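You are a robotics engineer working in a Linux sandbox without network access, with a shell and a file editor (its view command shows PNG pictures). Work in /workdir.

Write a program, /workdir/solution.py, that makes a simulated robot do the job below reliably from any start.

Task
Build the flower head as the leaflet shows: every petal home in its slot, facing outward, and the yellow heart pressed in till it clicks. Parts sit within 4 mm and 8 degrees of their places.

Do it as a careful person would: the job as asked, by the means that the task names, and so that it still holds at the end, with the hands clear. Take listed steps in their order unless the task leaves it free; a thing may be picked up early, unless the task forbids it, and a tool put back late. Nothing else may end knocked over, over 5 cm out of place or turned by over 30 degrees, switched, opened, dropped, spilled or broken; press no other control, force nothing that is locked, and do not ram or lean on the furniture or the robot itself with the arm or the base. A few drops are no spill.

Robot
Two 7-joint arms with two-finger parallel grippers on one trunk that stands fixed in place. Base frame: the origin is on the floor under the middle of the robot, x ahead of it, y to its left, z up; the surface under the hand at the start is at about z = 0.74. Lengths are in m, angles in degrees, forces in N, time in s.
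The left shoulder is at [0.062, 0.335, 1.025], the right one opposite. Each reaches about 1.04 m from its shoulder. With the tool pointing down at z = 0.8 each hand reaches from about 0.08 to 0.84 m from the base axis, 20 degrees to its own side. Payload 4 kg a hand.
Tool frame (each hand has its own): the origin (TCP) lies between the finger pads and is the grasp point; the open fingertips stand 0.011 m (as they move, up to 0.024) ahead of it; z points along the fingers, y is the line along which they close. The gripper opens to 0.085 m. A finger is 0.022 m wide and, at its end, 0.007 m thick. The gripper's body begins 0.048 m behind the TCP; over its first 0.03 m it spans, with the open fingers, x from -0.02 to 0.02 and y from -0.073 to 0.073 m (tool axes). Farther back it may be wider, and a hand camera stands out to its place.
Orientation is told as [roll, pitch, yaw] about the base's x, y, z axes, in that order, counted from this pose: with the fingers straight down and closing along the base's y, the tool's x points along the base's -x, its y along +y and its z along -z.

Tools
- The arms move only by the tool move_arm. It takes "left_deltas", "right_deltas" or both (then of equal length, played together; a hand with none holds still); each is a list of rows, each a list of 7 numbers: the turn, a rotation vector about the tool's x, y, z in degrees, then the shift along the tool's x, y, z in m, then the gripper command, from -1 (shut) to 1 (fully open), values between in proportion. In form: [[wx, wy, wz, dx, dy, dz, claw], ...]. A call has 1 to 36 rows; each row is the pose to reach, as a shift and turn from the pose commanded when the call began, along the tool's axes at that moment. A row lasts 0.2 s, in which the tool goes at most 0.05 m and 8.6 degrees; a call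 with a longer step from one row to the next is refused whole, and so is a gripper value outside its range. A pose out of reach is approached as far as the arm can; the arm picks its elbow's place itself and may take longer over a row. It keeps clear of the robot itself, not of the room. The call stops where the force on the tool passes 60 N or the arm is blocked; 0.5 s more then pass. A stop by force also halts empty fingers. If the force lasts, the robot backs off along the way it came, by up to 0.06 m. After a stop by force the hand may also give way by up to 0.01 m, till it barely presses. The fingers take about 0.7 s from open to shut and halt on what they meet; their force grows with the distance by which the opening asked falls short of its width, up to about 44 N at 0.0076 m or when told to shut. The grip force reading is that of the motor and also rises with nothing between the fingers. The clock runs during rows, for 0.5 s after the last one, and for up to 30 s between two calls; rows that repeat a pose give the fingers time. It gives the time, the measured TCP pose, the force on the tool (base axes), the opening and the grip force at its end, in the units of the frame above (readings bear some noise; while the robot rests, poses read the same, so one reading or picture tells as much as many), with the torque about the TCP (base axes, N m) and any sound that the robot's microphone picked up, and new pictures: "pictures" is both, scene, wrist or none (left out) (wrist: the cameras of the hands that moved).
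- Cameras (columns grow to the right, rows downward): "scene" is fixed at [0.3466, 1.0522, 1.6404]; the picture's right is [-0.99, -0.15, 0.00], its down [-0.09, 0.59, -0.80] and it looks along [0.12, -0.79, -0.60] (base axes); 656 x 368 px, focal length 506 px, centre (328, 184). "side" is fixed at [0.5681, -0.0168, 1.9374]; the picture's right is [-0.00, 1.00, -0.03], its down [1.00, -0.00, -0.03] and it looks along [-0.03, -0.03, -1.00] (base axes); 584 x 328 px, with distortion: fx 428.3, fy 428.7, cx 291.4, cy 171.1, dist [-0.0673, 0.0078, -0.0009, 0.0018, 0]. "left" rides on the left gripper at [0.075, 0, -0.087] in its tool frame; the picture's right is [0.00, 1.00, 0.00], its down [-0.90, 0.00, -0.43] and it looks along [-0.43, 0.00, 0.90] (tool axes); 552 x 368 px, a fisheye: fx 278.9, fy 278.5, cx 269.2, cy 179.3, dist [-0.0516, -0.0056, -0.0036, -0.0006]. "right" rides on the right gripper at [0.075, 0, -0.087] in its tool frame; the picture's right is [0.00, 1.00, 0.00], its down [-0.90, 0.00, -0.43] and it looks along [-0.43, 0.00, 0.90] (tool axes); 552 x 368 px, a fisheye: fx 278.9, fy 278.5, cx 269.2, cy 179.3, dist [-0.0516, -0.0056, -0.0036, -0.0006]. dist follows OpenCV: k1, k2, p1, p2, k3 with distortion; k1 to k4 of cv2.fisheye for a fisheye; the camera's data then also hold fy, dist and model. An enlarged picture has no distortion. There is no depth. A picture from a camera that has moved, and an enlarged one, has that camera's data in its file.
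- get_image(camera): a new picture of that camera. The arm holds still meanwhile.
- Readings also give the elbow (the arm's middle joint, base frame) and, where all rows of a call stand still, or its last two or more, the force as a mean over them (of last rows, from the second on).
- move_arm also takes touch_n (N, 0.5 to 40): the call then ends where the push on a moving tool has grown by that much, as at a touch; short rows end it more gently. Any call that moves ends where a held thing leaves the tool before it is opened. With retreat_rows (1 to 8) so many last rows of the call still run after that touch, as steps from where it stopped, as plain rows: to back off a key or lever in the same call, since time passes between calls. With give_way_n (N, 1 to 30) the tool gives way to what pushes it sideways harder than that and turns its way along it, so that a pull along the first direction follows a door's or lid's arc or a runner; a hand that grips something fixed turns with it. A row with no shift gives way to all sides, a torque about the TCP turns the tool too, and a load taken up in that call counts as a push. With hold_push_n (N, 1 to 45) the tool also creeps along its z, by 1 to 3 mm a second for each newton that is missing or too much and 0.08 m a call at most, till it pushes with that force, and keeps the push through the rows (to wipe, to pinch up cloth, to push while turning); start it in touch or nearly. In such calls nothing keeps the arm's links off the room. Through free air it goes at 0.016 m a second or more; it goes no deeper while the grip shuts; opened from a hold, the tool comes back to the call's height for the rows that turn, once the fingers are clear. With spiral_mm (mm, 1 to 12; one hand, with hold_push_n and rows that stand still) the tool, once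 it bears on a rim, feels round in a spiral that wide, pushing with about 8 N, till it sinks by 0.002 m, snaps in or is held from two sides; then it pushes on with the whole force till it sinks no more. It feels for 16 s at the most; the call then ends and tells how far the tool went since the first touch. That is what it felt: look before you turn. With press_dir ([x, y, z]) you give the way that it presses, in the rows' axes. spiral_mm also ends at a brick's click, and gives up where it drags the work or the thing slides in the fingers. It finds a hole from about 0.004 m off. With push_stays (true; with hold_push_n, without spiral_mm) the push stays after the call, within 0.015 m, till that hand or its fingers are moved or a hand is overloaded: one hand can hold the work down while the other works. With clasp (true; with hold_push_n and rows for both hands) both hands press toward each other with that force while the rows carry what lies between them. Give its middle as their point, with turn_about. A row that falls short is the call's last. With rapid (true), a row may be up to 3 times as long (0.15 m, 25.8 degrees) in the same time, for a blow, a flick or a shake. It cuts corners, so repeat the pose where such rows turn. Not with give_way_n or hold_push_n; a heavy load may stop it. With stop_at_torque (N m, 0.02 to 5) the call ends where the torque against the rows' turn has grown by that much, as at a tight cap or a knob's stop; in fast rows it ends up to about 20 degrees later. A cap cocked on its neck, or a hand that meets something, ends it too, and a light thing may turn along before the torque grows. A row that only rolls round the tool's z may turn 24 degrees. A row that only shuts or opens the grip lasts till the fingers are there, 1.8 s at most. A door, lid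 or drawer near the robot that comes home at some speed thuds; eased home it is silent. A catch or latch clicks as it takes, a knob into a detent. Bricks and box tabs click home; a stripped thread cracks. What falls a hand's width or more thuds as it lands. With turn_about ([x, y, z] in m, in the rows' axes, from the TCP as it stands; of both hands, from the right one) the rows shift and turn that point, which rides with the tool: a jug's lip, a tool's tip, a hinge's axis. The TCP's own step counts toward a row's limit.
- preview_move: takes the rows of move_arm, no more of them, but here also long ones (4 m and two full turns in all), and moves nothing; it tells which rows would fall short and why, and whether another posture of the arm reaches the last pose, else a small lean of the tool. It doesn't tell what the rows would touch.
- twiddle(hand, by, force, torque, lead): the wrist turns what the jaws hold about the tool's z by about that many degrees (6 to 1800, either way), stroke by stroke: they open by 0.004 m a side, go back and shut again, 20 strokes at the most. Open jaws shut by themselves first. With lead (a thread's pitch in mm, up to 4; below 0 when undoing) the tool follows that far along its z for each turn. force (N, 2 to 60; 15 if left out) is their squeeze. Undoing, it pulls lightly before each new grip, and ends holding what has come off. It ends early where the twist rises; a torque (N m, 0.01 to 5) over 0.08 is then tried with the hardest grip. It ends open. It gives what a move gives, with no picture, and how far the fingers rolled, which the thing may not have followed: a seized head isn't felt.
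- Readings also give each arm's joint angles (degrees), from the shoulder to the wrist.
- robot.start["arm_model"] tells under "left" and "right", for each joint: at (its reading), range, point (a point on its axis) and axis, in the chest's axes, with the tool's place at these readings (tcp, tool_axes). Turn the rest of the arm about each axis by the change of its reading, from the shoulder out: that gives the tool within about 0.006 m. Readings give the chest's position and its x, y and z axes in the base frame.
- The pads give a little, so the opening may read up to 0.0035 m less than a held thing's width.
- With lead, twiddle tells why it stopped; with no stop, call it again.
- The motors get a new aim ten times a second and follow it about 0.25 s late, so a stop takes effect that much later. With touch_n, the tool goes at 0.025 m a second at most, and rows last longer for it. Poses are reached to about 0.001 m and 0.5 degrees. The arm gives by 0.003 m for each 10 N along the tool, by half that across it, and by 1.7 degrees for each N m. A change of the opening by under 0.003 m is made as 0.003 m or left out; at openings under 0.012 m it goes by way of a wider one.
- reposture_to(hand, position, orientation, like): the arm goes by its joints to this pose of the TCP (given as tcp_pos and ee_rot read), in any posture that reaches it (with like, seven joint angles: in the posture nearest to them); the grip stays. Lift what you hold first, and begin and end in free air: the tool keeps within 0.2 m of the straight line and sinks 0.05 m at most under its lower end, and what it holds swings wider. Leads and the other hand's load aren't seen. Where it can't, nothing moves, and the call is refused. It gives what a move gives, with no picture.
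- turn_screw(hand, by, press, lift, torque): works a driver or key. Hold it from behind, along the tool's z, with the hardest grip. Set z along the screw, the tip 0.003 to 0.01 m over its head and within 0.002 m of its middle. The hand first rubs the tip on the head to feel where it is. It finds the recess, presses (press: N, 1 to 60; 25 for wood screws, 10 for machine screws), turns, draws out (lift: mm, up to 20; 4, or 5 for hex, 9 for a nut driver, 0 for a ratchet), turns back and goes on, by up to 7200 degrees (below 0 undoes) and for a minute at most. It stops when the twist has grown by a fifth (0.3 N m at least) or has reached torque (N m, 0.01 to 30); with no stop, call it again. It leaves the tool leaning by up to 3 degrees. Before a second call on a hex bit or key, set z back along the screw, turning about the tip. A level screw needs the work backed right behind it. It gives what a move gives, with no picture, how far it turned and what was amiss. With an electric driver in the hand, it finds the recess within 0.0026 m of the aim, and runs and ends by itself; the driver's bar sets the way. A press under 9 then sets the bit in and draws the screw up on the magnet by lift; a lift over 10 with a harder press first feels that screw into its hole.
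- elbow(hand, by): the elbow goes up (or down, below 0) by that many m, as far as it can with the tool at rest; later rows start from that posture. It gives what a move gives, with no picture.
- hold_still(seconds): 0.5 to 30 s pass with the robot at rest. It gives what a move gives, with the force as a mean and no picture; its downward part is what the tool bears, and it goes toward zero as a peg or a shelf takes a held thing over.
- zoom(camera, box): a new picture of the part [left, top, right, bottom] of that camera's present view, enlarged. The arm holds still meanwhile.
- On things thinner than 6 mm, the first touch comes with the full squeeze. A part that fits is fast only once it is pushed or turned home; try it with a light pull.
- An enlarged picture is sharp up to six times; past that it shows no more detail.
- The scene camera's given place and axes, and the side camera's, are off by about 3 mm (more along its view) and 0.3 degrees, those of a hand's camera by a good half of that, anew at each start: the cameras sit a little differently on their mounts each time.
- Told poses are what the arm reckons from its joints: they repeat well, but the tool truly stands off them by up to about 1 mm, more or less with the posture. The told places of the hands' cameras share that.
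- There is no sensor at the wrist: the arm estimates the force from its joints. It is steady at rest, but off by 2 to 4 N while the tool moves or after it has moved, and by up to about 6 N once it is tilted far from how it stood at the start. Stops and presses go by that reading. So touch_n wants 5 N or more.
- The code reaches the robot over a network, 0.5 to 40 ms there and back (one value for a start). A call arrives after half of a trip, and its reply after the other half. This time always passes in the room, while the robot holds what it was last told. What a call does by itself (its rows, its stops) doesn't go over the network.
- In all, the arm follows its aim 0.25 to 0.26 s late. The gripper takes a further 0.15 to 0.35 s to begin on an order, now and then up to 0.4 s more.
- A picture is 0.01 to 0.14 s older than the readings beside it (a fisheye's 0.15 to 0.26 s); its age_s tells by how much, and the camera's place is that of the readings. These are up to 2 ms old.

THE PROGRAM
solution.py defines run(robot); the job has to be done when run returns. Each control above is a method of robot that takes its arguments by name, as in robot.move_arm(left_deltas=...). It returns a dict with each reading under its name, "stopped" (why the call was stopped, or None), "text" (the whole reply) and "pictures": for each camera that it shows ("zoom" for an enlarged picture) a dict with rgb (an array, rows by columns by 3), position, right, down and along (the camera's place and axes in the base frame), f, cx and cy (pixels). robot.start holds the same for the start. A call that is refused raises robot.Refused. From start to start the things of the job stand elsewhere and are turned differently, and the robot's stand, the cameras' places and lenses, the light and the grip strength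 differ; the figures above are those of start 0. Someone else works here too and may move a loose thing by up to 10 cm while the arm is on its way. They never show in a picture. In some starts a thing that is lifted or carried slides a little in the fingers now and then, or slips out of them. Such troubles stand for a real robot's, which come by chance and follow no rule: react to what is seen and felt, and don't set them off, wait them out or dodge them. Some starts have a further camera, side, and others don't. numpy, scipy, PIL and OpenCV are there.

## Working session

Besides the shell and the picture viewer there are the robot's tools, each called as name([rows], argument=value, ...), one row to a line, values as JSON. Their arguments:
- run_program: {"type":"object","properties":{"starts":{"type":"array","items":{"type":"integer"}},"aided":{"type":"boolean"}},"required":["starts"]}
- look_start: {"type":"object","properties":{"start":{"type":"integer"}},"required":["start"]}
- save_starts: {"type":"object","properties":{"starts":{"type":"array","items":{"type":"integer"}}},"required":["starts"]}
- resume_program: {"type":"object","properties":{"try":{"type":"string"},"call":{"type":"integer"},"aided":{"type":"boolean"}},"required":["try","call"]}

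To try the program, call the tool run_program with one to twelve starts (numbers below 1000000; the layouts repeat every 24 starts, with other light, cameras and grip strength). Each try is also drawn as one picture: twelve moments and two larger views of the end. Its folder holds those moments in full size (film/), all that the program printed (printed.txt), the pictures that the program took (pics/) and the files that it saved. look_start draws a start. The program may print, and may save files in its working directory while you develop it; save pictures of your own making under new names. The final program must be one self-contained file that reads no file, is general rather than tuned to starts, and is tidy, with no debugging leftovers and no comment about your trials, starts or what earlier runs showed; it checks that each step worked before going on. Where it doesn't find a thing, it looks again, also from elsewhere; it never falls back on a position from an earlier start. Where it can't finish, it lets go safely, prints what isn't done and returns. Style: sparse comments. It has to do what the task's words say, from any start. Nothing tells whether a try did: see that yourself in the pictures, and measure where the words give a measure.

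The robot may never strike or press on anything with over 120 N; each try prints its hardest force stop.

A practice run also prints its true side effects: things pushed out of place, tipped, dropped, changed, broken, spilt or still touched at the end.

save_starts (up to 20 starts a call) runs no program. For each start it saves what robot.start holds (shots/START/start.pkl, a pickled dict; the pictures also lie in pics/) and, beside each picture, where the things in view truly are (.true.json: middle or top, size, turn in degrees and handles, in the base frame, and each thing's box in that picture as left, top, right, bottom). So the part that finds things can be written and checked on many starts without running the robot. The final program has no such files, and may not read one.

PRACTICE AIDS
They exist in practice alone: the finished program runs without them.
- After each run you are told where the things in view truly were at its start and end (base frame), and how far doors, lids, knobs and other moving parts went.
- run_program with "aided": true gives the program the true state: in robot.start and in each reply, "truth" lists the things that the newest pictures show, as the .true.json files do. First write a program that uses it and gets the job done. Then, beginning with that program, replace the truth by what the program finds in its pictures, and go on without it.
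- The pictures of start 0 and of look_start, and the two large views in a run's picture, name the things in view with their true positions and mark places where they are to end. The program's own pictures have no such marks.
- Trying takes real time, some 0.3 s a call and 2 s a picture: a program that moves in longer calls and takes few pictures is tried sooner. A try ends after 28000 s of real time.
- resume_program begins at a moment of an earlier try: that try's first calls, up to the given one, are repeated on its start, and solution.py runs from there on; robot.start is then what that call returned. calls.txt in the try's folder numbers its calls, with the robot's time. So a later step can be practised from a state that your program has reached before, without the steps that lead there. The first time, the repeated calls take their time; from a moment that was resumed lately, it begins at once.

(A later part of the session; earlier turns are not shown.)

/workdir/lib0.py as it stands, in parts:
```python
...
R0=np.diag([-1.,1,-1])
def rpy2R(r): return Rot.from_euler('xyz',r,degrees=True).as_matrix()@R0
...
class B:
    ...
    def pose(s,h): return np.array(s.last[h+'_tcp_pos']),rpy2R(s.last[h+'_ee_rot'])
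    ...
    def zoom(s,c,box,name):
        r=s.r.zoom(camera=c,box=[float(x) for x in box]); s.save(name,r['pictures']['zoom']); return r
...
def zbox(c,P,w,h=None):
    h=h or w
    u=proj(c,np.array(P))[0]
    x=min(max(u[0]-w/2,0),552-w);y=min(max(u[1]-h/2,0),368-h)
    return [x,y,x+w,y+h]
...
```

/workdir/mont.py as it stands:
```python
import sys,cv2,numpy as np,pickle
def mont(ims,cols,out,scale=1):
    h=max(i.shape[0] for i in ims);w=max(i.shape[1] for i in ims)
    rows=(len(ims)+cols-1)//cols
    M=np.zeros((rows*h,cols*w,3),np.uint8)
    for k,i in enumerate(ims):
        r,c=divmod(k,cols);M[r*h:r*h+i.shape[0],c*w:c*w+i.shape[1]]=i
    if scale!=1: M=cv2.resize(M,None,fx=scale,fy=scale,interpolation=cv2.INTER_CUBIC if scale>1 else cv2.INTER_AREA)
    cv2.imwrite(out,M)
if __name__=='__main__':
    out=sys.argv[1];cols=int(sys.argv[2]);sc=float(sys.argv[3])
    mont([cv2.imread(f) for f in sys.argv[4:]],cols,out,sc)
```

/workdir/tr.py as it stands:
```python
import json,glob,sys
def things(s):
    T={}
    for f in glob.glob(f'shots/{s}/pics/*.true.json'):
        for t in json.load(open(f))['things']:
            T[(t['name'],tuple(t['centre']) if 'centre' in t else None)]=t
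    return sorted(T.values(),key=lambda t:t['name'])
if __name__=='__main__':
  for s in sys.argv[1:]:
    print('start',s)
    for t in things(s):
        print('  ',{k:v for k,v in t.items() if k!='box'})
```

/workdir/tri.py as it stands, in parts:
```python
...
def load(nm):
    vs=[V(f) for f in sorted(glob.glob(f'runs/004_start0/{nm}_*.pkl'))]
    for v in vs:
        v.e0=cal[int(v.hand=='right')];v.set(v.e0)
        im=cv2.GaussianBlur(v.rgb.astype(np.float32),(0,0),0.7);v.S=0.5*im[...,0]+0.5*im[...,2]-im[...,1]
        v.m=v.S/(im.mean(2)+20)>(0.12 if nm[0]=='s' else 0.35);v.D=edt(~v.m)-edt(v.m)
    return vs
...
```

View /workdir/v/a.png

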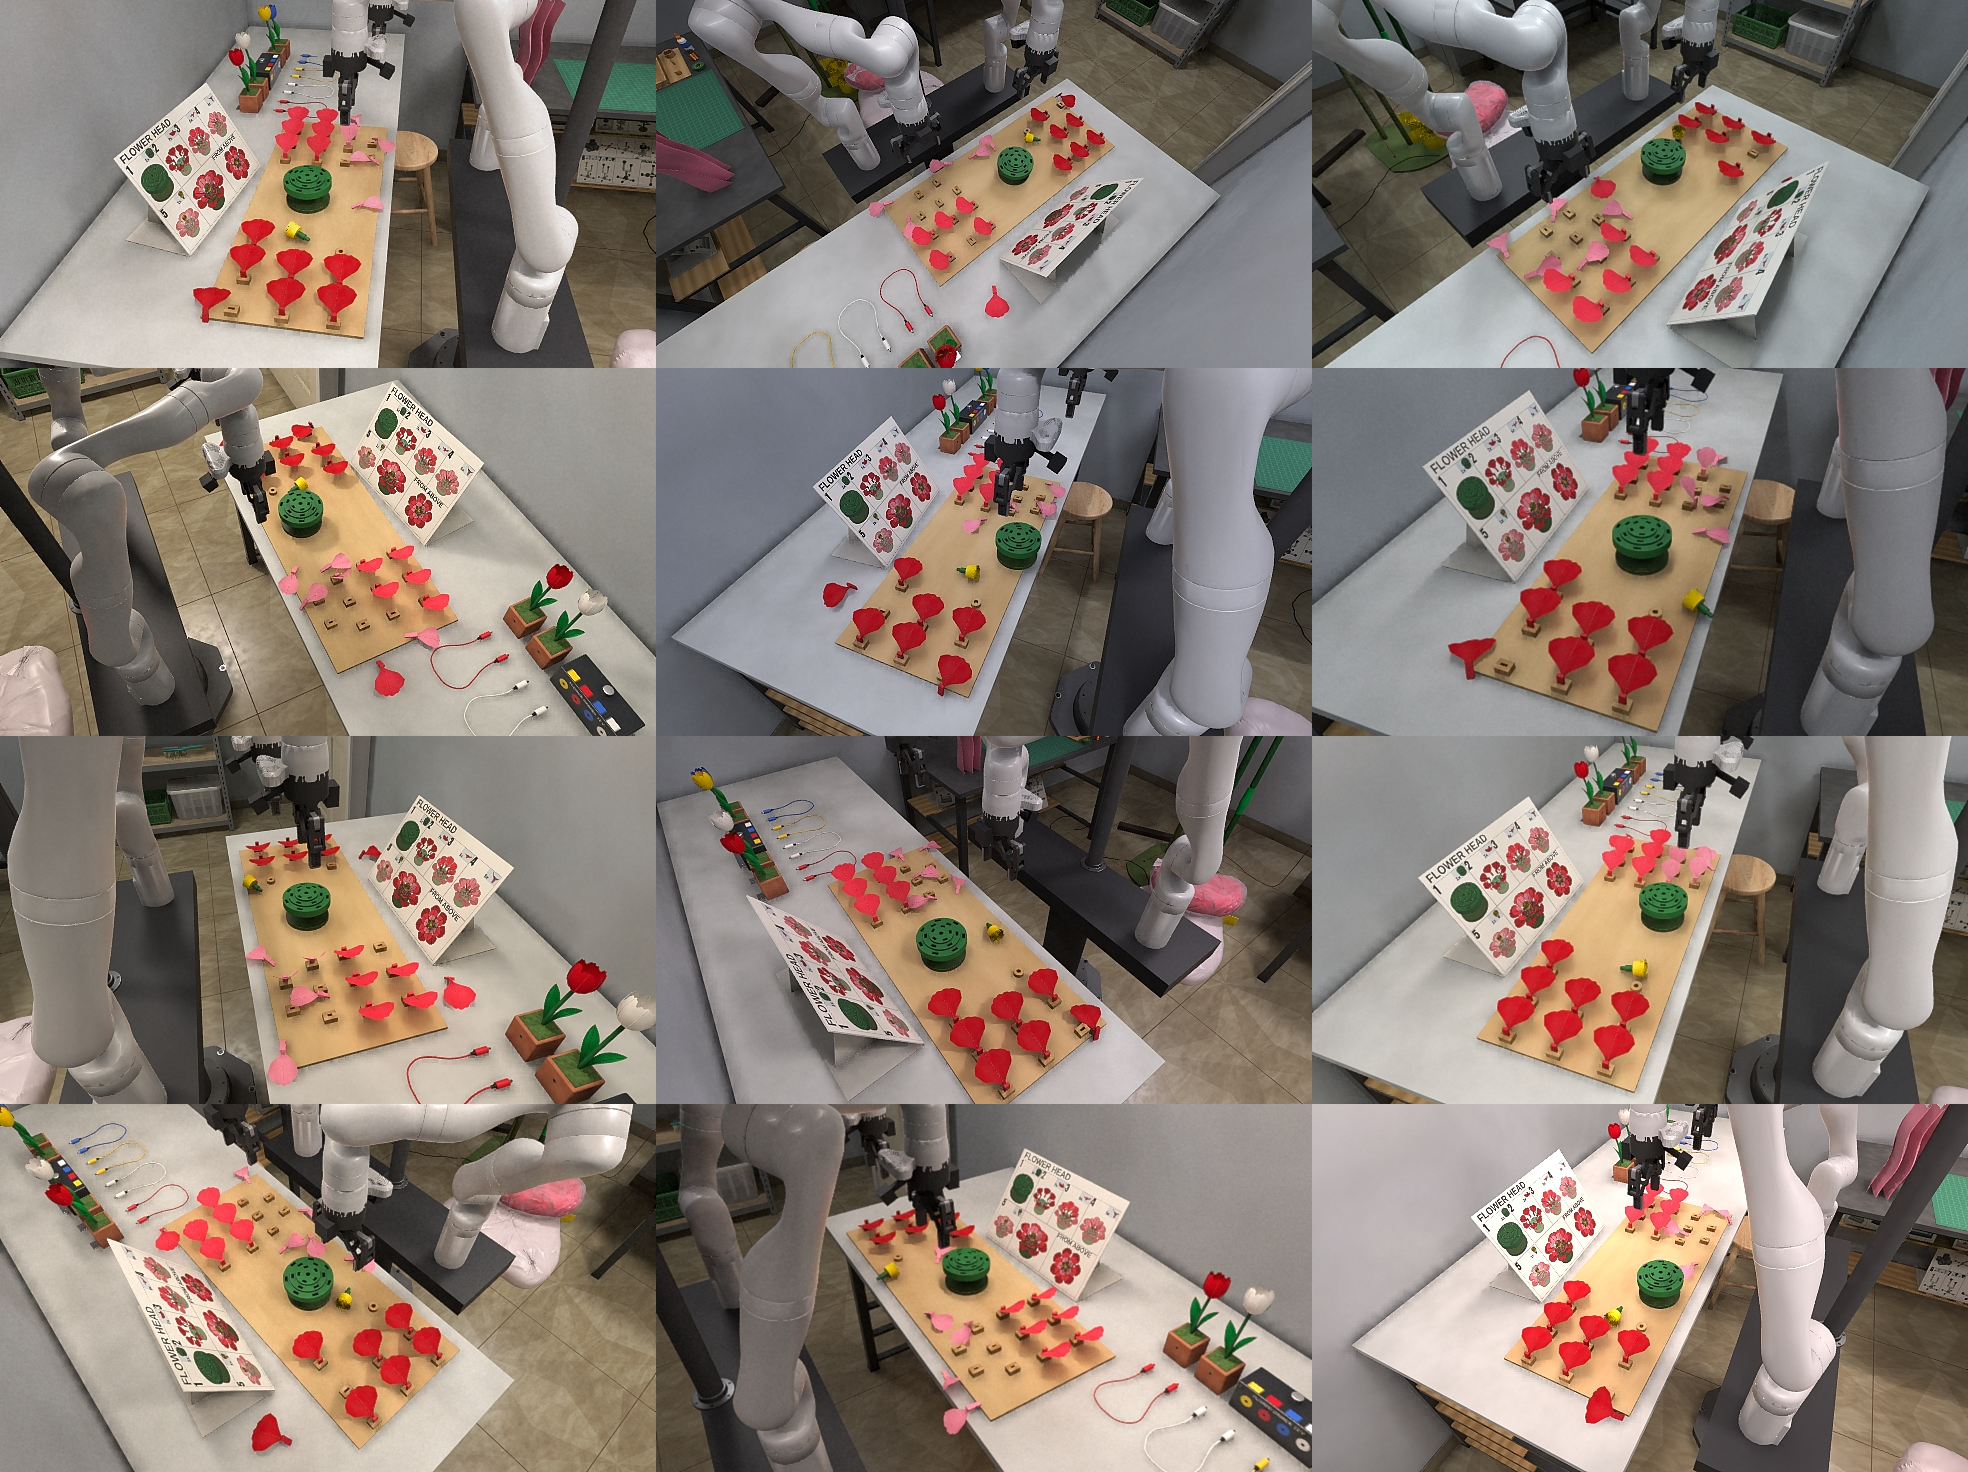

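```bash
cd /workdir && python3 tr.py 0 10 | cut -c1-220; cat runs/007_start0/printed.txt | tail -60; cat solution.py; ls runs/004_start0 | head -80
```

```text
start 0
   {'name': 'flower hub', 'centre': [0.575, -0.05, 0.792], 'size': [0.134, 0.134, 0.087], 'yaw': -90.0, 'tilt': 0, 'foot_top_z': [0.749, 0.836]}
   {'name': 'large flower petal', 'centre': [0.441, 0.33, 0.774], 'size': [0.084, 0.087, 0.054], 'yaw': -90.0, 'tilt': 3, 'foot_top_z': [0.745, 0.803]}
   {'name': 'large flower petal', 'centre': [0.554, 0.33, 0.774], 'size': [0.084, 0.087, 0.054], 'yaw': -90.0, 'tilt': 3, 'foot_top_z': [0.745, 0.803]}
   {'name': 'large flower petal', 'centre': [0.723, 0.351, 0.749], 'size': [0.084, 0.087, 0.054], 'yaw': -87.0, 'tilt': 25, 'foot_top_z': [0.706, 0.791]}
   {'name': 'large flower petal', 'centre': [0.441, 0.236, 0.774], 'size': [0.084, 0.087, 0.054], 'yaw': -90.0, 'tilt': 3, 'foot_top_z': [0.745, 0.803]}
   {'name': 'large flower petal', 'centre': [0.554, 0.236, 0.774], 'size': [0.084, 0.087, 0.054], 'yaw': -90.0, 'tilt': 3, 'foot_top_z': [0.745, 0.803]}
   {'name': 'large flower petal', 'centre': [0.667, 0.236, 0.774], 'size': [0.084, 0.087, 0.054], 'yaw': -90.0, 'tilt': 3, 'foot_top_z': [0.745, 0.803]}
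   {'name': 'large flower petal', 'centre': [0.668, 0.142, 0.774], 'size': [0.084, 0.087, 0.054], 'yaw': -90.0, 'tilt': 3, 'foot_top_z': [0.745, 0.803]}
   {'name': 'medium flower petal', 'centre': [0.58, -0.261, 0.783], 'size': [0.07, 0.077, 0.072], 'yaw': -90.0, 'tilt': 3, 'foot_top_z': [0.746, 0.821]}
   {'name': 'medium flower petal', 'centre': [0.58, -0.35, 0.783], 'size': [0.07, 0.077, 0.072], 'yaw': -90.0, 'tilt': 3, 'foot_top_z': [0.746, 0.821]}
   {'name': 'medium flower petal', 'centre': [0.58, -0.439, 0.783], 'size': [0.07, 0.077, 0.072], 'yaw': -90.0, 'tilt': 3, 'foot_top_z': [0.746, 0.821]}
   {'name': 'medium flower petal', 'centre': [0.68, -0.261, 0.783], 'size': [0.07, 0.077, 0.072], 'yaw': -90.0, 'tilt': 3, 'foot_top_z': [0.746, 0.821]}
   {'name': 'medium flower petal', 'centre': [0.68, -0.35, 0.783], 'size': [0.07, 0.077, 0.072], 'yaw': -90.0, 'tilt': 3, 'foot_top_z': [0.746, 0.821]}
   {'name': 'medium flower petal', 'centre': [0.68, -0.439, 0.783], 'size': [0.07, 0.077, 0.072], 'yaw': -90.0, 'tilt': 3, 'foot_top_z': [0.746, 0.821]}
   {'name': 'small flower petal', 'centre': [0.404, -0.045, 0.749], 'size': [0.049, 0.058, 0.083], 'yaw': -163.0, 'tilt': 65, 'foot_top_z': [0.709, 0.788]}
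   {'name': 'small flower petal', 'centre': [0.493, -0.343, 0.79], 'size': [0.049, 0.058, 0.083], 'yaw': -90.0, 'tilt': 3, 'foot_top_z': [0.747, 0.833]}
start 10
   {'name': 'flower hub', 'centre': [0.63, 0.05, 0.792], 'size': [0.134, 0.134, 0.087], 'yaw': -90.0, 'tilt': 0, 'foot_top_z': [0.749, 0.836]}
   {'name': 'large flower petal', 'centre': [0.497, 0.431, 0.774], 'size': [0.084, 0.087, 0.054], 'yaw': -90.0, 'tilt': 3, 'foot_top_z': [0.745, 0.803]}
   {'name': 'large flower petal', 'centre': [0.61, 0.431, 0.774], 'size': [0.084, 0.087, 0.054], 'yaw': -90.0, 'tilt': 3, 'foot_top_z': [0.745, 0.803]}
   {'name': 'large flower petal', 'centre': [0.723, 0.431, 0.774], 'size': [0.084, 0.087, 0.054], 'yaw': -90.0, 'tilt': 3, 'foot_top_z': [0.745, 0.803]}
   {'name': 'large flower petal', 'centre': [0.497, 0.337, 0.774], 'size': [0.084, 0.087, 0.054], 'yaw': -90.0, 'tilt': 3, 'foot_top_z': [0.745, 0.803]}
   {'name': 'large flower petal', 'centre': [0.61, 0.337, 0.774], 'size': [0.084, 0.087, 0.054], 'yaw': -90.0, 'tilt': 3, 'foot_top_z': [0.745, 0.803]}
   {'name': 'large flower petal', 'centre': [0.723, 0.337, 0.774], 'size': [0.084, 0.087, 0.054], 'yaw': -90.0, 'tilt': 3, 'foot_top_z': [0.745, 0.803]}
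   {'name': 'large flower petal', 'centre': [0.723, 0.243, 0.774], 'size': [0.084, 0.087, 0.054], 'yaw': -90.0, 'tilt': 3, 'foot_top_z': [0.745, 0.803]}
   {'name': 'medium flower petal', 'centre': [0.635, -0.161, 0.783], 'size': [0.07, 0.077, 0.072], 'yaw': -90.0, 'tilt': 3, 'foot_top_z': [0.746, 0.821]}
   {'name': 'medium flower petal', 'centre': [0.635, -0.25, 0.783], 'size': [0.07, 0.077, 0.072], 'yaw': -90.0, 'tilt': 3, 'foot_top_z': [0.746, 0.821]}
   {'name': 'medium flower petal', 'centre': [0.635, -0.339, 0.783], 'size': [0.07, 0.077, 0.072], 'yaw': -90.0, 'tilt': 3, 'foot_top_z': [0.746, 0.821]}
   {'name': 'medium flower petal', 'centre': [0.735, -0.161, 0.783], 'size': [0.07, 0.077, 0.072], 'yaw': -90.0, 'tilt': 3, 'foot_top_z': [0.746, 0.821]}
   {'name': 'medium flower petal', 'centre': [0.735, -0.25, 0.783], 'size': [0.07, 0.077, 0.072], 'yaw': -90.0, 'tilt': 3, 'foot_top_z': [0.746, 0.821]}
   {'name': 'medium flower petal', 'centre': [0.735, -0.339, 0.783], 'size': [0.07, 0.077, 0.072], 'yaw': -90.0, 'tilt': 3, 'foot_top_z': [0.746, 0.821]}
   {'name': 'small flower petal', 'centre': [0.631, 0.206, 0.751], 'size': [0.049, 0.058, 0.083], 'yaw': 45.0, 'tilt': 62, 'foot_top_z': [0.71, 0.793]}
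   {'name': 'small flower petal', 'centre': [0.409, -0.248, 0.764], 'size': [0.049, 0.058, 0.083], 'yaw': -99.0, 'tilt': 90, 'foot_top_z': [0.74, 0.789]}
no view medl_120
no view medl_270
no view medl_300
no view medl_330
import sys; sys.path.insert(0,'/workdir')
from lib0 import *
def run(robot):
    b=B(robot)
    P,R=np.array([0.5794,-0.2285,0.7654]),Rot.from_euler('ZYX',[-90,3,0],degrees=True).as_matrix()
    b.repo('left',[0.3,0.55,1.05],R0)
    Rt=R@R0;p=P+R@[0,0,0.010]+Rt@[0.006,0,-0.0235]
    b.repo('right',p+[0,0,0.15],Rt);b.go('right',p+[0,0,.06],Rt,g=-0.3);b.go('right',p,Rt,step=0.02);b.go('right',p,Rt,g=-1);b.go('right',p+[0,0,.15],Rt)
    P,R=np.array([0.45,0.06,0.749+0.0165]),Rot.from_euler('ZYX',[-90,30,0],degrees=True).as_matrix()
    Rt=R@R0;p=P+R@[0,0,0.010]+Rt@[0.006,0,-0.0235]
    b.repo('right',p+[0,0,0.2],Rt);b.go('right',p+[0,0,.03],Rt);b.go('right',p,Rt,step=0.005,touch_n=6);b.go('right',p,Rt,g=-0.3);b.go('right',p-Rt[:,2]*.05,Rt);b.go('right',p+[0,0,.2],Rt,g=1)
    b.repo('right',[0.3,-0.55,1.05],R0)
    t=[0.45,0.025,0.765]
    b.view('left',t,0,0.01,0.22,f'medl_top',0.13,zmin=0.85)
    for az in range(30,360,30): b.view('left',t,az,45 if az%60 else 55,0.26,f'medl_{az}',0.12,zmin=0.85)
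    import builtins
big_135.pkl
big_135.png
big_225.pkl
big_225.png
big_270.pkl
big_270.png
big_315.pkl
big_315.png
big_45.pkl
big_45.png
big_90.pkl
big_90.png
big_top.pkl
big_top.png
bigl_135.pkl
bigl_135.png
bigl_180.pkl
bigl_180.png
bigl_225.pkl
bigl_225.png
bigl_top.pkl
bigl_top.png
calls.txt
film
film.png
heart_135.pkl
heart_135.png
heart_225.pkl
heart_225.png
heart_45.pkl
heart_45.png
heart_90.pkl
heart_90.png
heart_top.pkl
heart_top.png
hubL_120.pkl
hubL_120.png
hubL_180.pkl
hubL_180.png
hubL_240.pkl
hubL_240.png
hubL_60.pkl
hubL_60.png
hubL_r180.pkl
hubL_r180.png
hubL_r90.pkl
hubL_r90.png
hubR_120.pkl
hubR_120.png
hubR_180.pkl
hubR_180.png
hubR_240.pkl
hubR_240.png
hubR_300.pkl
hubR_300.png
hubR_r0.pkl
hubR_r0.png
hubR_r180.pkl
hubR_r180.png
hubR_r270.pkl
hubR_r270.png
hubR_r90.pkl
hubR_r90.png
med_135.pkl
med_135.png
med_225.pkl
med_225.png
med_270.pkl
med_270.png
med_90.pkl
med_90.png
med_top.pkl
med_top.png
medl_150.pkl
medl_180.pkl
medl_210.pkl
medl_240.pkl
medl_30.pkl
medl_60.pkl
medl_90.pkl
```

```bash
cd /workdir && python3 mont.py v/a.png 3 1 shots/{0,3,11}/pics/000_left.png shots/{0,3,11}/pics/000_right.png; ls runs/005_start0 runs/006_start0 | head -60
```

```text
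runs/005_start0:
calls.txt
done_z.pkl
done_z.png
film
film.png
g_open.pkl
g_open.png
g_side.pkl
g_side.png
g_side2.pkl
g_side2.png
held.pkl
held.png
held_z.pkl
held_z.png
in_z.pkl
in_z.png
over.pkl
over.png
over_z.pkl
over_z.png
pics
pre.pkl
pre.png
pre_z.pkl
pre_z.png
printed.txt
solution.py

runs/006_start0:
calls.txt
film
film.png
pics
printed.txt
solution.py
```

View /workdir/v/a.png

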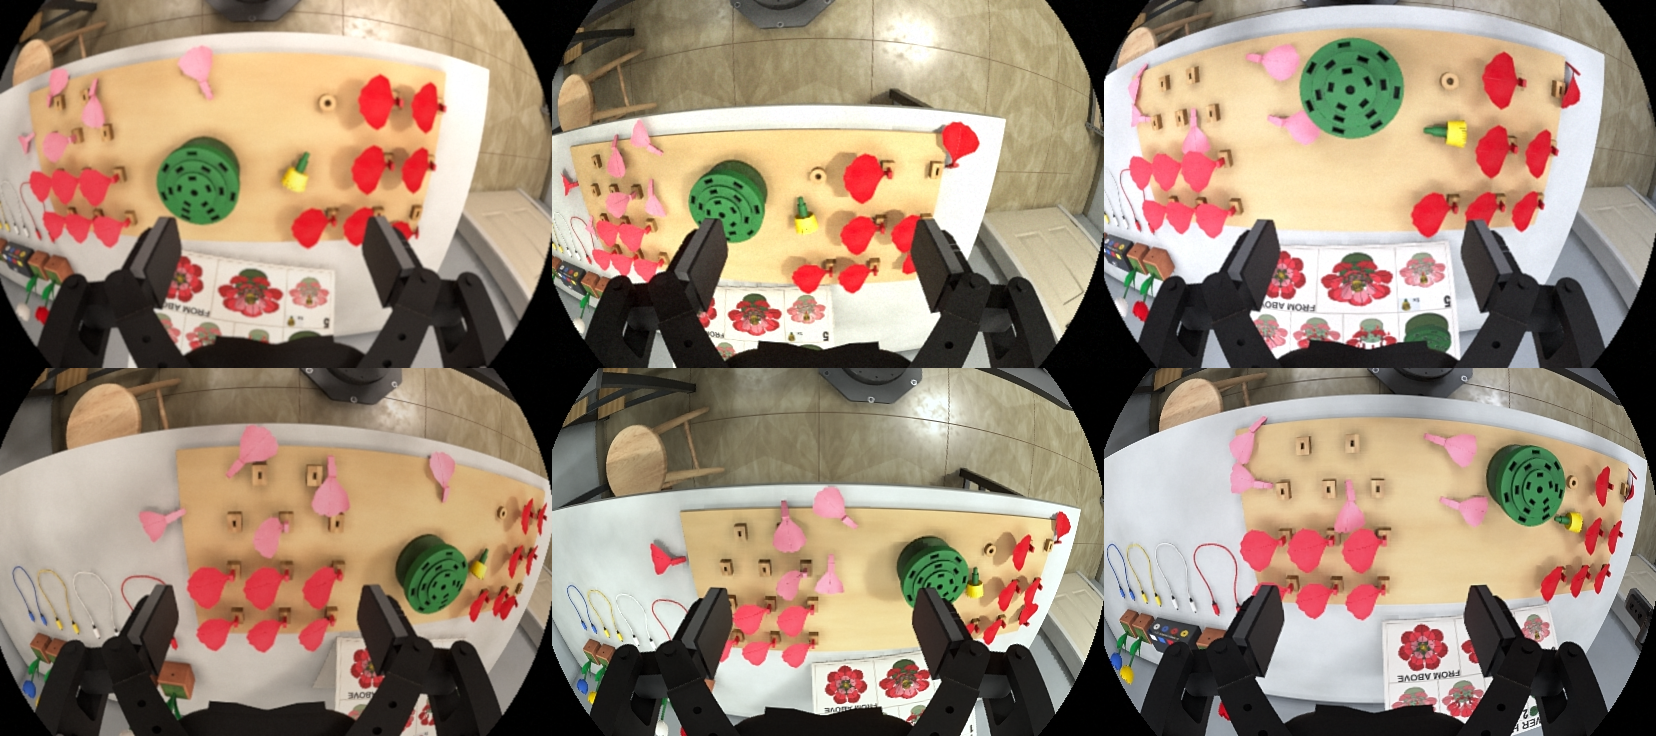

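```bash
cd /workdir && cat runs/005_start0/calls.txt | head -8 | cut -c1-400; ls runs/005_start0/pics | head; cat runs/005_start0/pics/$(ls runs/005_start0/pics | grep json | head -1); python3 -c "
import pickle
p=pickle.load(open('runs/005_start0/held_z.pkl','rb'));print({k:v for k,v in p.items() if k!='rgb'})
p=pickle.load(open('runs/005_start0/held.pkl','rb'));print({k:v for k,v in p.items() if k!='rgb'})
import numpy as np
for n in ('big','med','sm'):
    m=pickle.load(open(f'model_{n}.pkl','rb'));print(n,m['d'].round(2));print(np.round(m['B']*10).astype(int).ravel().tolist())
"; python3 mont.py v/a.png 3 0.9 runs/005_start0/{held,held_z,over,over_z,pre_z,in_z}.png
```

```text
1 13.2 s reposture_to
2 24.6 s reposture_to
3 25.7 s move_arm
4 26.7 s hold_still
5 26.8 s get_image
6 26.8 s zoom
7 28.3 s move_arm
8 29.5 s move_arm
000_left.json
000_left.png
000_right.json
000_right.png
000_scene.json
000_scene.png
000_side.json
000_side.png
007_left.json
007_left.png
{"position": [0.3802, 0.0629, 1.1921], "right": [0.001, 1.0, 0.001], "down": [0.9032, -0.0014, 0.4293], "along": [0.4293, 0.0004, -0.9032], "f": 278.9, "cx": 269.2, "cy": 179.3, "fy": 278.5, "dist": [-0.0516, -0.0056, -0.0036, -0.0006], "model": "fisheye", "age_s": 0.209}{'position': array([0.4393, 0.4428, 1.0363]), 'right': array([0.9999, 0.0086, 0.0019]), 'down': array([ 0.0072, -0.9193,  0.3936]), 'along': array([ 0.0051, -0.3936, -0.9193]), 'f': 476.5, 'cx': 273.7, 'cy': 248.2, 'age_s': 0.219, 'tcp': (array([0.4407, 0.3714, 0.9462]), array([[-0.01046335,  0.99994054,  0.00307021],
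       [ 0.99913961,  0.01033164,  0.0401659 ],
       [ 0.04013179,  0.00348784, -0.99918831]])), 'hand': 'left', 'both': {'stopped': None, 'time_s': 32.0, 'left_tcp_pos': [0.4407, 0.3714, 0.9462], 'left_ee_rot': [0.2, 2.3, -89.4], 'left_ft_force': [-1.0, 0.1, -1.8], 'left_torque': [-0.22, -0.09, 0.28], 'left_grip_width': 0.0129, 'left_gripper_force': 43.6, 'left_joint angles': [27.0, 18.7, 41.0, 108.1, -11.9, 57.5, -71.7], 'left_elbow': [0.1869, 0.273, 1.4221], 'right_tcp_pos': [0.3, -0.55, 1.0497], 'right_ee_rot': [-0.1, -0.2, 0.0], 'right_ft_force': [0.1, 1.4, 0.0], 'right_torque': [-0.17, -0.04, 0.16], 'right_grip_width': 0.0851, 'right_gripper_force': 0.0, 'right_joint angles': [33.0, 19.1, 98.7, 104.5, -19.4, 79.1, -110.0], 'right_elbow': [0.187, -0.262, 1.42], "left joints allow a turn about the tool's z of": [270.0, -160.0], 'chest position': [0.0001, -0.0001, 1.0247], 'chest axes': [[1.0, 0.0, 0.0], [0.0, 1.0, 0.0], [0.0, 0.0, 1.0]]}}
{'position': array([0.4393, 0.4427, 1.0363]), 'right': array([0.9999, 0.0085, 0.0017]), 'down': array([ 0.0072, -0.9193,  0.3936]), 'along': array([ 0.0049, -0.3936, -0.9193]), 'f': 278.9, 'cx': 269.2, 'cy': 179.3, 'fy': 278.5, 'dist': array([-0.0516, -0.0056, -0.0036, -0.0006]), 'model': 'fisheye', 'age_s': 0.222}
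big [ 6.11 12.62 19.9   5.   14.   16.    3.    1.2   1.3 ]
[69, -38, 82, 105, -55, 108, 138, -93, 136, 168, -134, 161, 193, -176, 185, 216, -220, 209, 238, -263, 231, 259, -307, 254, 280, -350, 276, 304, -378, 297, 344, -395, 320, 385, -413, 340, 426, -431, 353, 467, -449, 358, 493, -432, 355, 521, -416, 354, 551, -400, 353, 579, -382, 353, 606, -364, 353, 625, -347, 353, 643, -329, 353, 661, -294, 352, 677, -258, 347, 700, -240, 344, 722, -222, 341, 741, -201, 335, 754, -184, 330, 766, -150, 320, 763, -124, 313, 762, -105, 310, 767, -76, 307, 792, -41, 310, 797, -21, 313, 802, -2, 317, 793, 34, 323, 780, 53, 326, 768, 71, 328, 763, 108, 330, 768, 145, 328, 756, 181, 325, 729, 213, 323, 705, 233, 322, 680, 254, 323, 664, 290, 331, 646, 325, 344, 628, 344, 351, 609, 362, 357, 583, 379, 362, 557, 396, 367, 529, 412, 368, 500, 428, 370, 471, 447, 372, 437, 433, 365, 403, 418, 353, 371, 404, 337, 339, 391, 319, 308, 378, 299, 283, 346, 277, 255, 293, 248, 229, 239, 219, 201, 186, 191, 171, 136, 163, 140, 93, 136, 106, 54, 108, 69, 36, 81]
med [ 6.11 12.73 19.9   5.   12.01 16.    3.    1.2   1.3 ]
[44, -33, 124, 81, -53, 167, 102, -84, 201, 120, -117, 232, 138, -155, 263, 154, -194, 295, 169, -234, 327, 183, -274, 358, 199, -312, 390, 230, -332, 424, 268, -351, 459, 309, -373, 491, 351, -395, 513, 394, -373, 519, 437, -351, 529, 482, -323, 539, 498, -308, 543, 515, -293, 547, 533, -262, 549, 549, -229, 547, 582, -204, 552, 600, -186, 551, 619, -164, 549, 630, -133, 540, 627, -101, 530, 632, -68, 527, 642, -53, 531, 653, -37, 537, 660, -19, 541, 664, -1, 546, 656, 32, 550, 633, 64, 548, 628, 97, 549, 632, 130, 550, 626, 147, 547, 619, 164, 543, 594, 193, 535, 572, 210, 530, 550, 228, 524, 535, 260, 530, 518, 290, 539, 501, 306, 543, 484, 322, 545, 455, 340, 545, 429, 356, 544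, 393, 374, 537, 354, 394, 531, 311, 372, 501, 270, 351, 467, 232, 332, 429, 202, 312, 394, 183, 267, 355, 166, 220, 317, 148, 174, 279, 128, 128, 242, 105, 87, 204, 83, 53, 169, 58, 35, 133]
sm [ 6.04 12.87 19.9   5.   10.   16.    3.    1.2   1.3 ]
[65, -50, 164, 80, -75, 201, 92, -104, 236, 102, -135, 273, 110, -169, 313, 116, -204, 355, 122, -238, 397, 139, -253, 436, 161, -267, 480, 184, -283, 520, 211, -301, 557, 257, -278, 581, 302, -254, 609, 334, -227, 629, 349, -204, 635, 363, -178, 638, 393, -155, 653, 415, -129, 658, 424, -106, 653, 425, -59, 638, 444, -28, 658, 450, -3, 669, 444, 23, 670, 428, 48, 662, 424, 72, 661, 426, 99, 663, 417, 124, 654, 395, 149, 636, 365, 173, 615, 341, 218, 623, 326, 233, 623, 310, 247, 621, 277, 266, 609, 246, 281, 593, 216, 298, 576, 189, 281, 535, 165, 265, 490, 143, 251, 445, 125, 237, 403, 120, 207, 364, 114, 176, 326, 107, 144, 288, 97, 113, 250, 84, 80, 209, 67, 50, 167]
```

View /workdir/v/a.png

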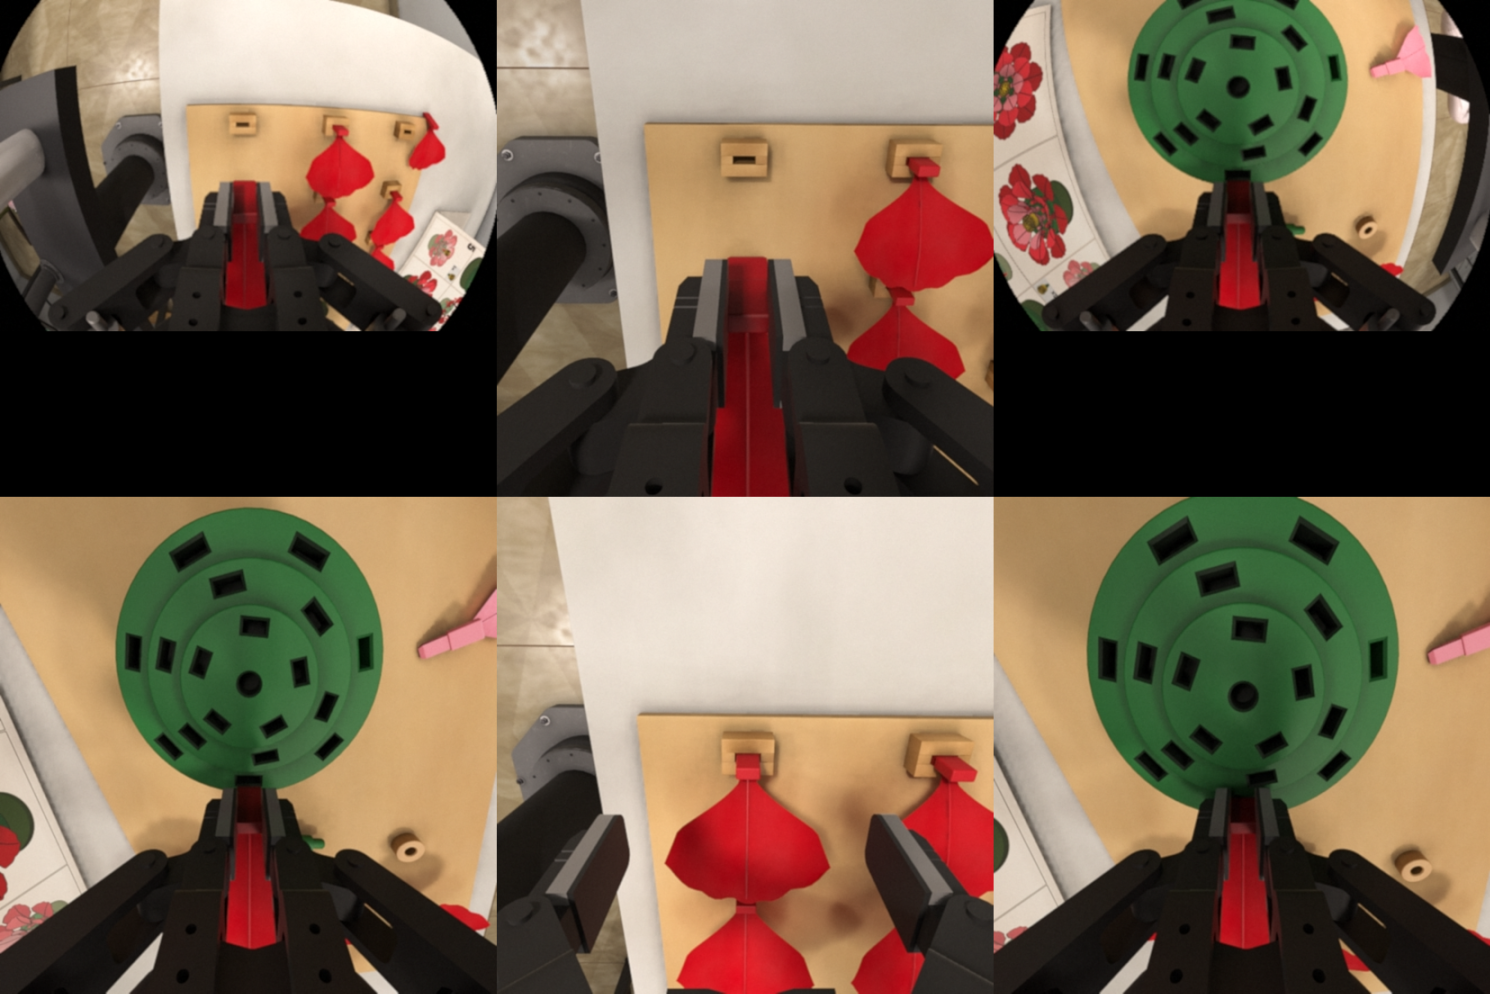

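```bash
cd /workdir && cat > solution.py <<'EOF'
import sys; sys.path.insert(0,'/workdir')
from lib0 import *
def run(robot):
    b=B(robot);out=[('start',robot.start)]
    def snap(h,n):
        robot.hold_still(seconds=0.5);r=robot.get_image(camera=h);out.append((n,r));return r
    def repo(h,p,R):
        try: b.repo(h,p,R);return True
        except robot.Refused as e: print('refused',h,p,e);return False
    hub=np.array([t['centre'] for t in robot.start['truth'] if 'hub' in t['name']][0]);hub[2]=0.83
    repo('right',[0.25,-0.55,1.1],R0)
    for h,s in(('left',1),('right',-1)):
        for k,(p,r) in enumerate([((0.38,0.33,1.06),(0,0,0)),((0.55,0.50,1.06),(0,0,-90)),((0.64,0.33,1.06),(0,0,0)),((0.58,0.12,1.06),(0,0,70)),((0.45,0.05,1.08),(0,-15,0))]):
            if repo(h,[p[0],p[1]*s,p[2]],rpy2R([r[0],r[1],r[2]*s])): snap(h,f'survey_{h}_{k}')
        for k,(yaw,tilt) in enumerate([(0,0),(-90,25),(-170,0),(80,10)]):
            R=(Rot.from_euler('z',yaw*s,degrees=True)*Rot.from_euler('y',-tilt,degrees=True)).as_matrix()@R0
            a=R@[-np.sin(.26),0,np.cos(.26)];p=hub-a*(0.24+tilt*.002)-R@[0.075,0,-0.087]
            if repo(h,p,R):
                robot.hold_still(seconds=0.5);p,R=b.pose(h)
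                C=R@np.array([[0,1,0],[-0.9032,0,-0.4293],[-0.4293,0,0.9032]]).T
                c=dict(robot.start['pictures'][h]);c.update(position=p+R@[0.075,0,-0.087],right=C[:,0],down=C[:,1],along=C[:,2])
                out.append((f'hub_{h}_{k}',robot.zoom(camera=h,box=[float(x) for x in zbox(c,hub,190)])))
        repo(h,[0.45,0.3*s,1.1],R0)
        repo(h,[0.25,0.55*s,1.1],R0)
    pickle.dump(out,open('survey.pkl','wb'))
    print(b.last['time_s'])
EOF
```

```text
(no output)
```

run_program(starts=[0,1,2], aided=true)

```text
start 0: the program ran to its end; ended at 186 s after 59 calls; force stops 0; side effects: none; picture: runs/008_start0/film.png
truly, at the start (base frame, m): flower hub middle [0.575, -0.05, 0.792], turned -90.0 degrees; large flower petal middle [0.441, 0.33, 0.774], turned -90.0 degrees; large flower petal middle [0.554, 0.33, 0.774], turned -90.0 degrees; large flower petal middle [0.723, 0.351, 0.749], turned -87.0 degrees; large flower petal middle [0.441, 0.236, 0.774], turned -90.0 degrees; large flower petal middle [0.554, 0.236, 0.774], turned -90.0 degrees; large flower petal middle [0.667, 0.236, 0.774], turned -90.0 degrees; large flower petal middle [0.668, 0.142, 0.774], turned -90.0 degrees; medium flower petal middle [0.58, -0.261, 0.783], turned -90.0 degrees; medium flower petal middle [0.58, -0.35, 0.783], turned -90.0 degrees; medium flower petal middle [0.58, -0.439, 0.783], turned -90.0 degrees; medium flower petal middle [0.68, -0.261, 0.783], turned -90.0 degrees; medium flower petal middle [0.68, -0.35, 0.783], turned -90.0 degrees; medium flower petal middle [0.68, -0.439, 0.783], turned -90.0 degrees; small flower petal middle [0.404, -0.045, 0.749], turned -163.0 degrees; small flower petal middle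 [0.493, -0.343, 0.79], turned -90.0 degrees
truly, at the end (base frame, m): flower hub middle [0.575, -0.05, 0.792], turned -90.0 degrees; large flower petal middle [0.441, 0.33, 0.774], turned -90.0 degrees; large flower petal middle [0.554, 0.33, 0.774], turned -90.0 degrees; large flower petal middle [0.723, 0.351, 0.749], turned -87.0 degrees; large flower petal middle [0.441, 0.236, 0.774], turned -90.0 degrees; large flower petal middle [0.554, 0.236, 0.774], turned -90.0 degrees; large flower petal middle [0.667, 0.236, 0.774], turned -90.0 degrees; large flower petal middle [0.668, 0.142, 0.774], turned -90.0 degrees; medium flower petal middle [0.58, -0.261, 0.783], turned -90.0 degrees; medium flower petal middle [0.58, -0.35, 0.783], turned -90.0 degrees; medium flower petal middle [0.58, -0.439, 0.783], turned -90.0 degrees; medium flower petal middle [0.68, -0.261, 0.783], turned -90.0 degrees; medium flower petal middle [0.68, -0.35, 0.783], turned -90.0 degrees; medium flower petal middle [0.68, -0.439, 0.783], turned -90.0 degrees; small flower petal middle [0.404, -0.045, 0.749], turned -163.0 degrees; small flower petal middle [0.493, -0.343, 0.79], turned -90.0 degrees
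185.9

start 1: the program ran to its end; ended at 187 s after 59 calls; force stops 0; side effects: none; picture: runs/008_start1/film.png
truly, at the start (base frame, m): flower hub middle [0.468, 0.085, 0.792], turned -167.0 degrees; large flower petal middle [0.338, 0.51, 0.745], turned 5.0 degrees; large flower petal middle [0.46, 0.431, 0.774], turned -90.0 degrees; large flower petal middle [0.573, 0.431, 0.774], turned -90.0 degrees; large flower petal middle [0.347, 0.337, 0.774], turned -90.0 degrees; large flower petal middle [0.46, 0.337, 0.774], turned -90.0 degrees; large flower petal middle [0.573, 0.337, 0.774], turned -90.0 degrees; large flower petal middle [0.573, 0.243, 0.774], turned -90.0 degrees; medium flower petal middle [0.485, -0.16, 0.783], turned -90.0 degrees; medium flower petal middle [0.485, -0.249, 0.783], turned -90.0 degrees; medium flower petal middle [0.485, -0.338, 0.783], turned -90.0 degrees; medium flower petal middle [0.585, -0.16, 0.783], turned -90.0 degrees; medium flower petal middle [0.788, -0.277, 0.742], turned -32.0 degrees; medium flower petal middle [0.585, -0.338, 0.783], turned -90.0 degrees; small flower petal middle [0.275, -0.394, 0.747], turned -101.0 degrees; small flower petal middle [0.267, -0.122, 0.747], turned -119.0 degrees
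truly, at the end (base frame, m): flower hub middle [0.468, 0.085, 0.792], turned -167.0 degrees; large flower petal middle [0.338, 0.51, 0.745], turned 5.0 degrees; large flower petal middle [0.46, 0.431, 0.774], turned -90.0 degrees; large flower petal middle [0.573, 0.431, 0.774], turned -90.0 degrees; large flower petal middle [0.347, 0.337, 0.774], turned -90.0 degrees; large flower petal middle [0.46, 0.337, 0.774], turned -90.0 degrees; large flower petal middle [0.573, 0.337, 0.774], turned -90.0 degrees; large flower petal middle [0.573, 0.243, 0.774], turned -90.0 degrees; medium flower petal middle [0.485, -0.16, 0.783], turned -90.0 degrees; medium flower petal middle [0.485, -0.249, 0.783], turned -90.0 degrees; medium flower petal middle [0.485, -0.338, 0.783], turned -90.0 degrees; medium flower petal middle [0.585, -0.16, 0.783], turned -90.0 degrees; medium flower petal middle [0.788, -0.277, 0.742], turned -32.0 degrees; medium flower petal middle [0.585, -0.338, 0.783], turned -90.0 degrees; small flower petal middle [0.275, -0.394, 0.747], turned -101.0 degrees; small flower petal middle [0.267, -0.122, 0.747], turned -119.0 degrees
186.6

start 2: the program ran to its end; ended at 183 s after 59 calls; force stops 0; side effects: none; picture: runs/008_start2/film.png
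truly, at the start (base frame, m): flower hub middle [0.402, 0.077, 0.792], turned 55.0 degrees; large flower petal middle [0.347, 0.381, 0.774], turned -90.0 degrees; large flower petal middle [0.46, 0.381, 0.774], turned -90.0 degrees; large flower petal middle [0.573, 0.381, 0.774], turned -90.0 degrees; large flower petal middle [0.347, 0.287, 0.774], turned -90.0 degrees; large flower petal middle [0.46, 0.287, 0.774], turned -90.0 degrees; large flower petal middle [0.744, 0.291, 0.744], turned -8.0 degrees; large flower petal middle [0.573, 0.193, 0.774], turned -90.0 degrees; medium flower petal middle [0.485, -0.21, 0.783], turned -90.0 degrees; medium flower petal middle [0.311, -0.098, 0.747], turned -22.0 degrees; medium flower petal middle [0.485, -0.388, 0.783], turned -90.0 degrees; medium flower petal middle [0.585, -0.21, 0.783], turned -90.0 degrees; medium flower petal middle [0.585, -0.299, 0.783], turned -90.0 degrees; medium flower petal middle [0.585, -0.388, 0.783], turned -90.0 degrees; small flower petal middle [0.419, -0.134, 0.751], turned -163.0 degrees; small flower petal middle [0.278, -0.241, 0.747], turned 131.0 degrees
truly, at the end (base frame, m): flower hub middle [0.402, 0.077, 0.792], turned 55.0 degrees; large flower petal middle [0.347, 0.381, 0.774], turned -90.0 degrees; large flower petal middle [0.46, 0.381, 0.774], turned -90.0 degrees; large flower petal middle [0.573, 0.381, 0.774], turned -90.0 degrees; large flower petal middle [0.347, 0.287, 0.774], turned -90.0 degrees; large flower petal middle [0.46, 0.287, 0.774], turned -90.0 degrees; large flower petal middle [0.744, 0.291, 0.744], turned -8.0 degrees; large flower petal middle [0.573, 0.193, 0.774], turned -90.0 degrees; medium flower petal middle [0.485, -0.21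, 0.783], turned -90.0 degrees; medium flower petal middle [0.311, -0.098, 0.747], turned -22.0 degrees; medium flower petal middle [0.485, -0.388, 0.783], turned -90.0 degrees; medium flower petal middle [0.585, -0.21, 0.783], turned -90.0 degrees; medium flower petal middle [0.585, -0.299, 0.783], turned -90.0 degrees; medium flower petal middle [0.585, -0.388, 0.783], turned -90.0 degrees; small flower petal middle [0.419, -0.134, 0.751], turned -163.0 degrees; small flower petal middle [0.278, -0.241, 0.747], turned 131.0 degrees
183.2
```

```bash
cd /workdir; ls -lat --time-style=full-iso runs | head -5
```

```text
total 44
drwxr-xr-x  4 agent agent 4096 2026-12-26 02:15:59.897007107 +0000 008_start0
drwxr-xr-x  4 agent agent 4096 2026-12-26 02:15:57.013006969 +0000 008_start1
drwxr-xr-x  4 agent agent 4096 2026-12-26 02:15:53.705006811 +0000 008_start2
drwxr-xr-x 11 agent agent 4096 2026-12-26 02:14:20.205002341 +0000 .
```

```bash
cd /workdir && cat > showsurvey.py <<'EOF'
import pickle,sys,glob,cv2
from mont import mont
S=pickle.load(open(sys.argv[1],'rb'))
ims=[list(r['pictures'].values())[0]['rgb'][...,::-1] for n,r in S if n.startswith('survey')]
ims+=[cv2.resize(list(r['pictures'].values())[0]['rgb'][...,::-1],(368,368)) for n,r in S if n.startswith('hub')][:2]
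mont(ims,3,'v/a.png')
print([(n,r['time_s']) for n,r in S])
EOF
python3 showsurvey.py runs/008_start1/survey.pkl; cat runs/008_start1/calls.txt | head -24
```

```text
1 15.6 s reposture_to
2 19.8 s reposture_to
3 20.8 s hold_still
4 20.8 s get_image
5 32.5 s reposture_to
6 33.6 s hold_still
7 33.6 s get_image
8 38.8 s reposture_to
9 39.8 s hold_still
10 39.8 s get_image
11 53.0 s reposture_to
12 54.0 s hold_still
13 54.0 s get_image
14 56.9 s reposture_to
15 57.9 s hold_still
16 57.9 s get_image
17 60.7 s reposture_to
18 61.7 s hold_still
19 61.8 s zoom
20 74.0 s reposture_to
21 75.1 s hold_still
22 75.1 s zoom
23 78.0 s reposture_to
24 79.0 s hold_stillTraceback (most recent call last):
  File "/workdir/showsurvey.py", line 7, in <module>
    print([(n,r['time_s']) for n,r in S])
              ~^^^^^^^^^^
KeyError: 'time_s'
```

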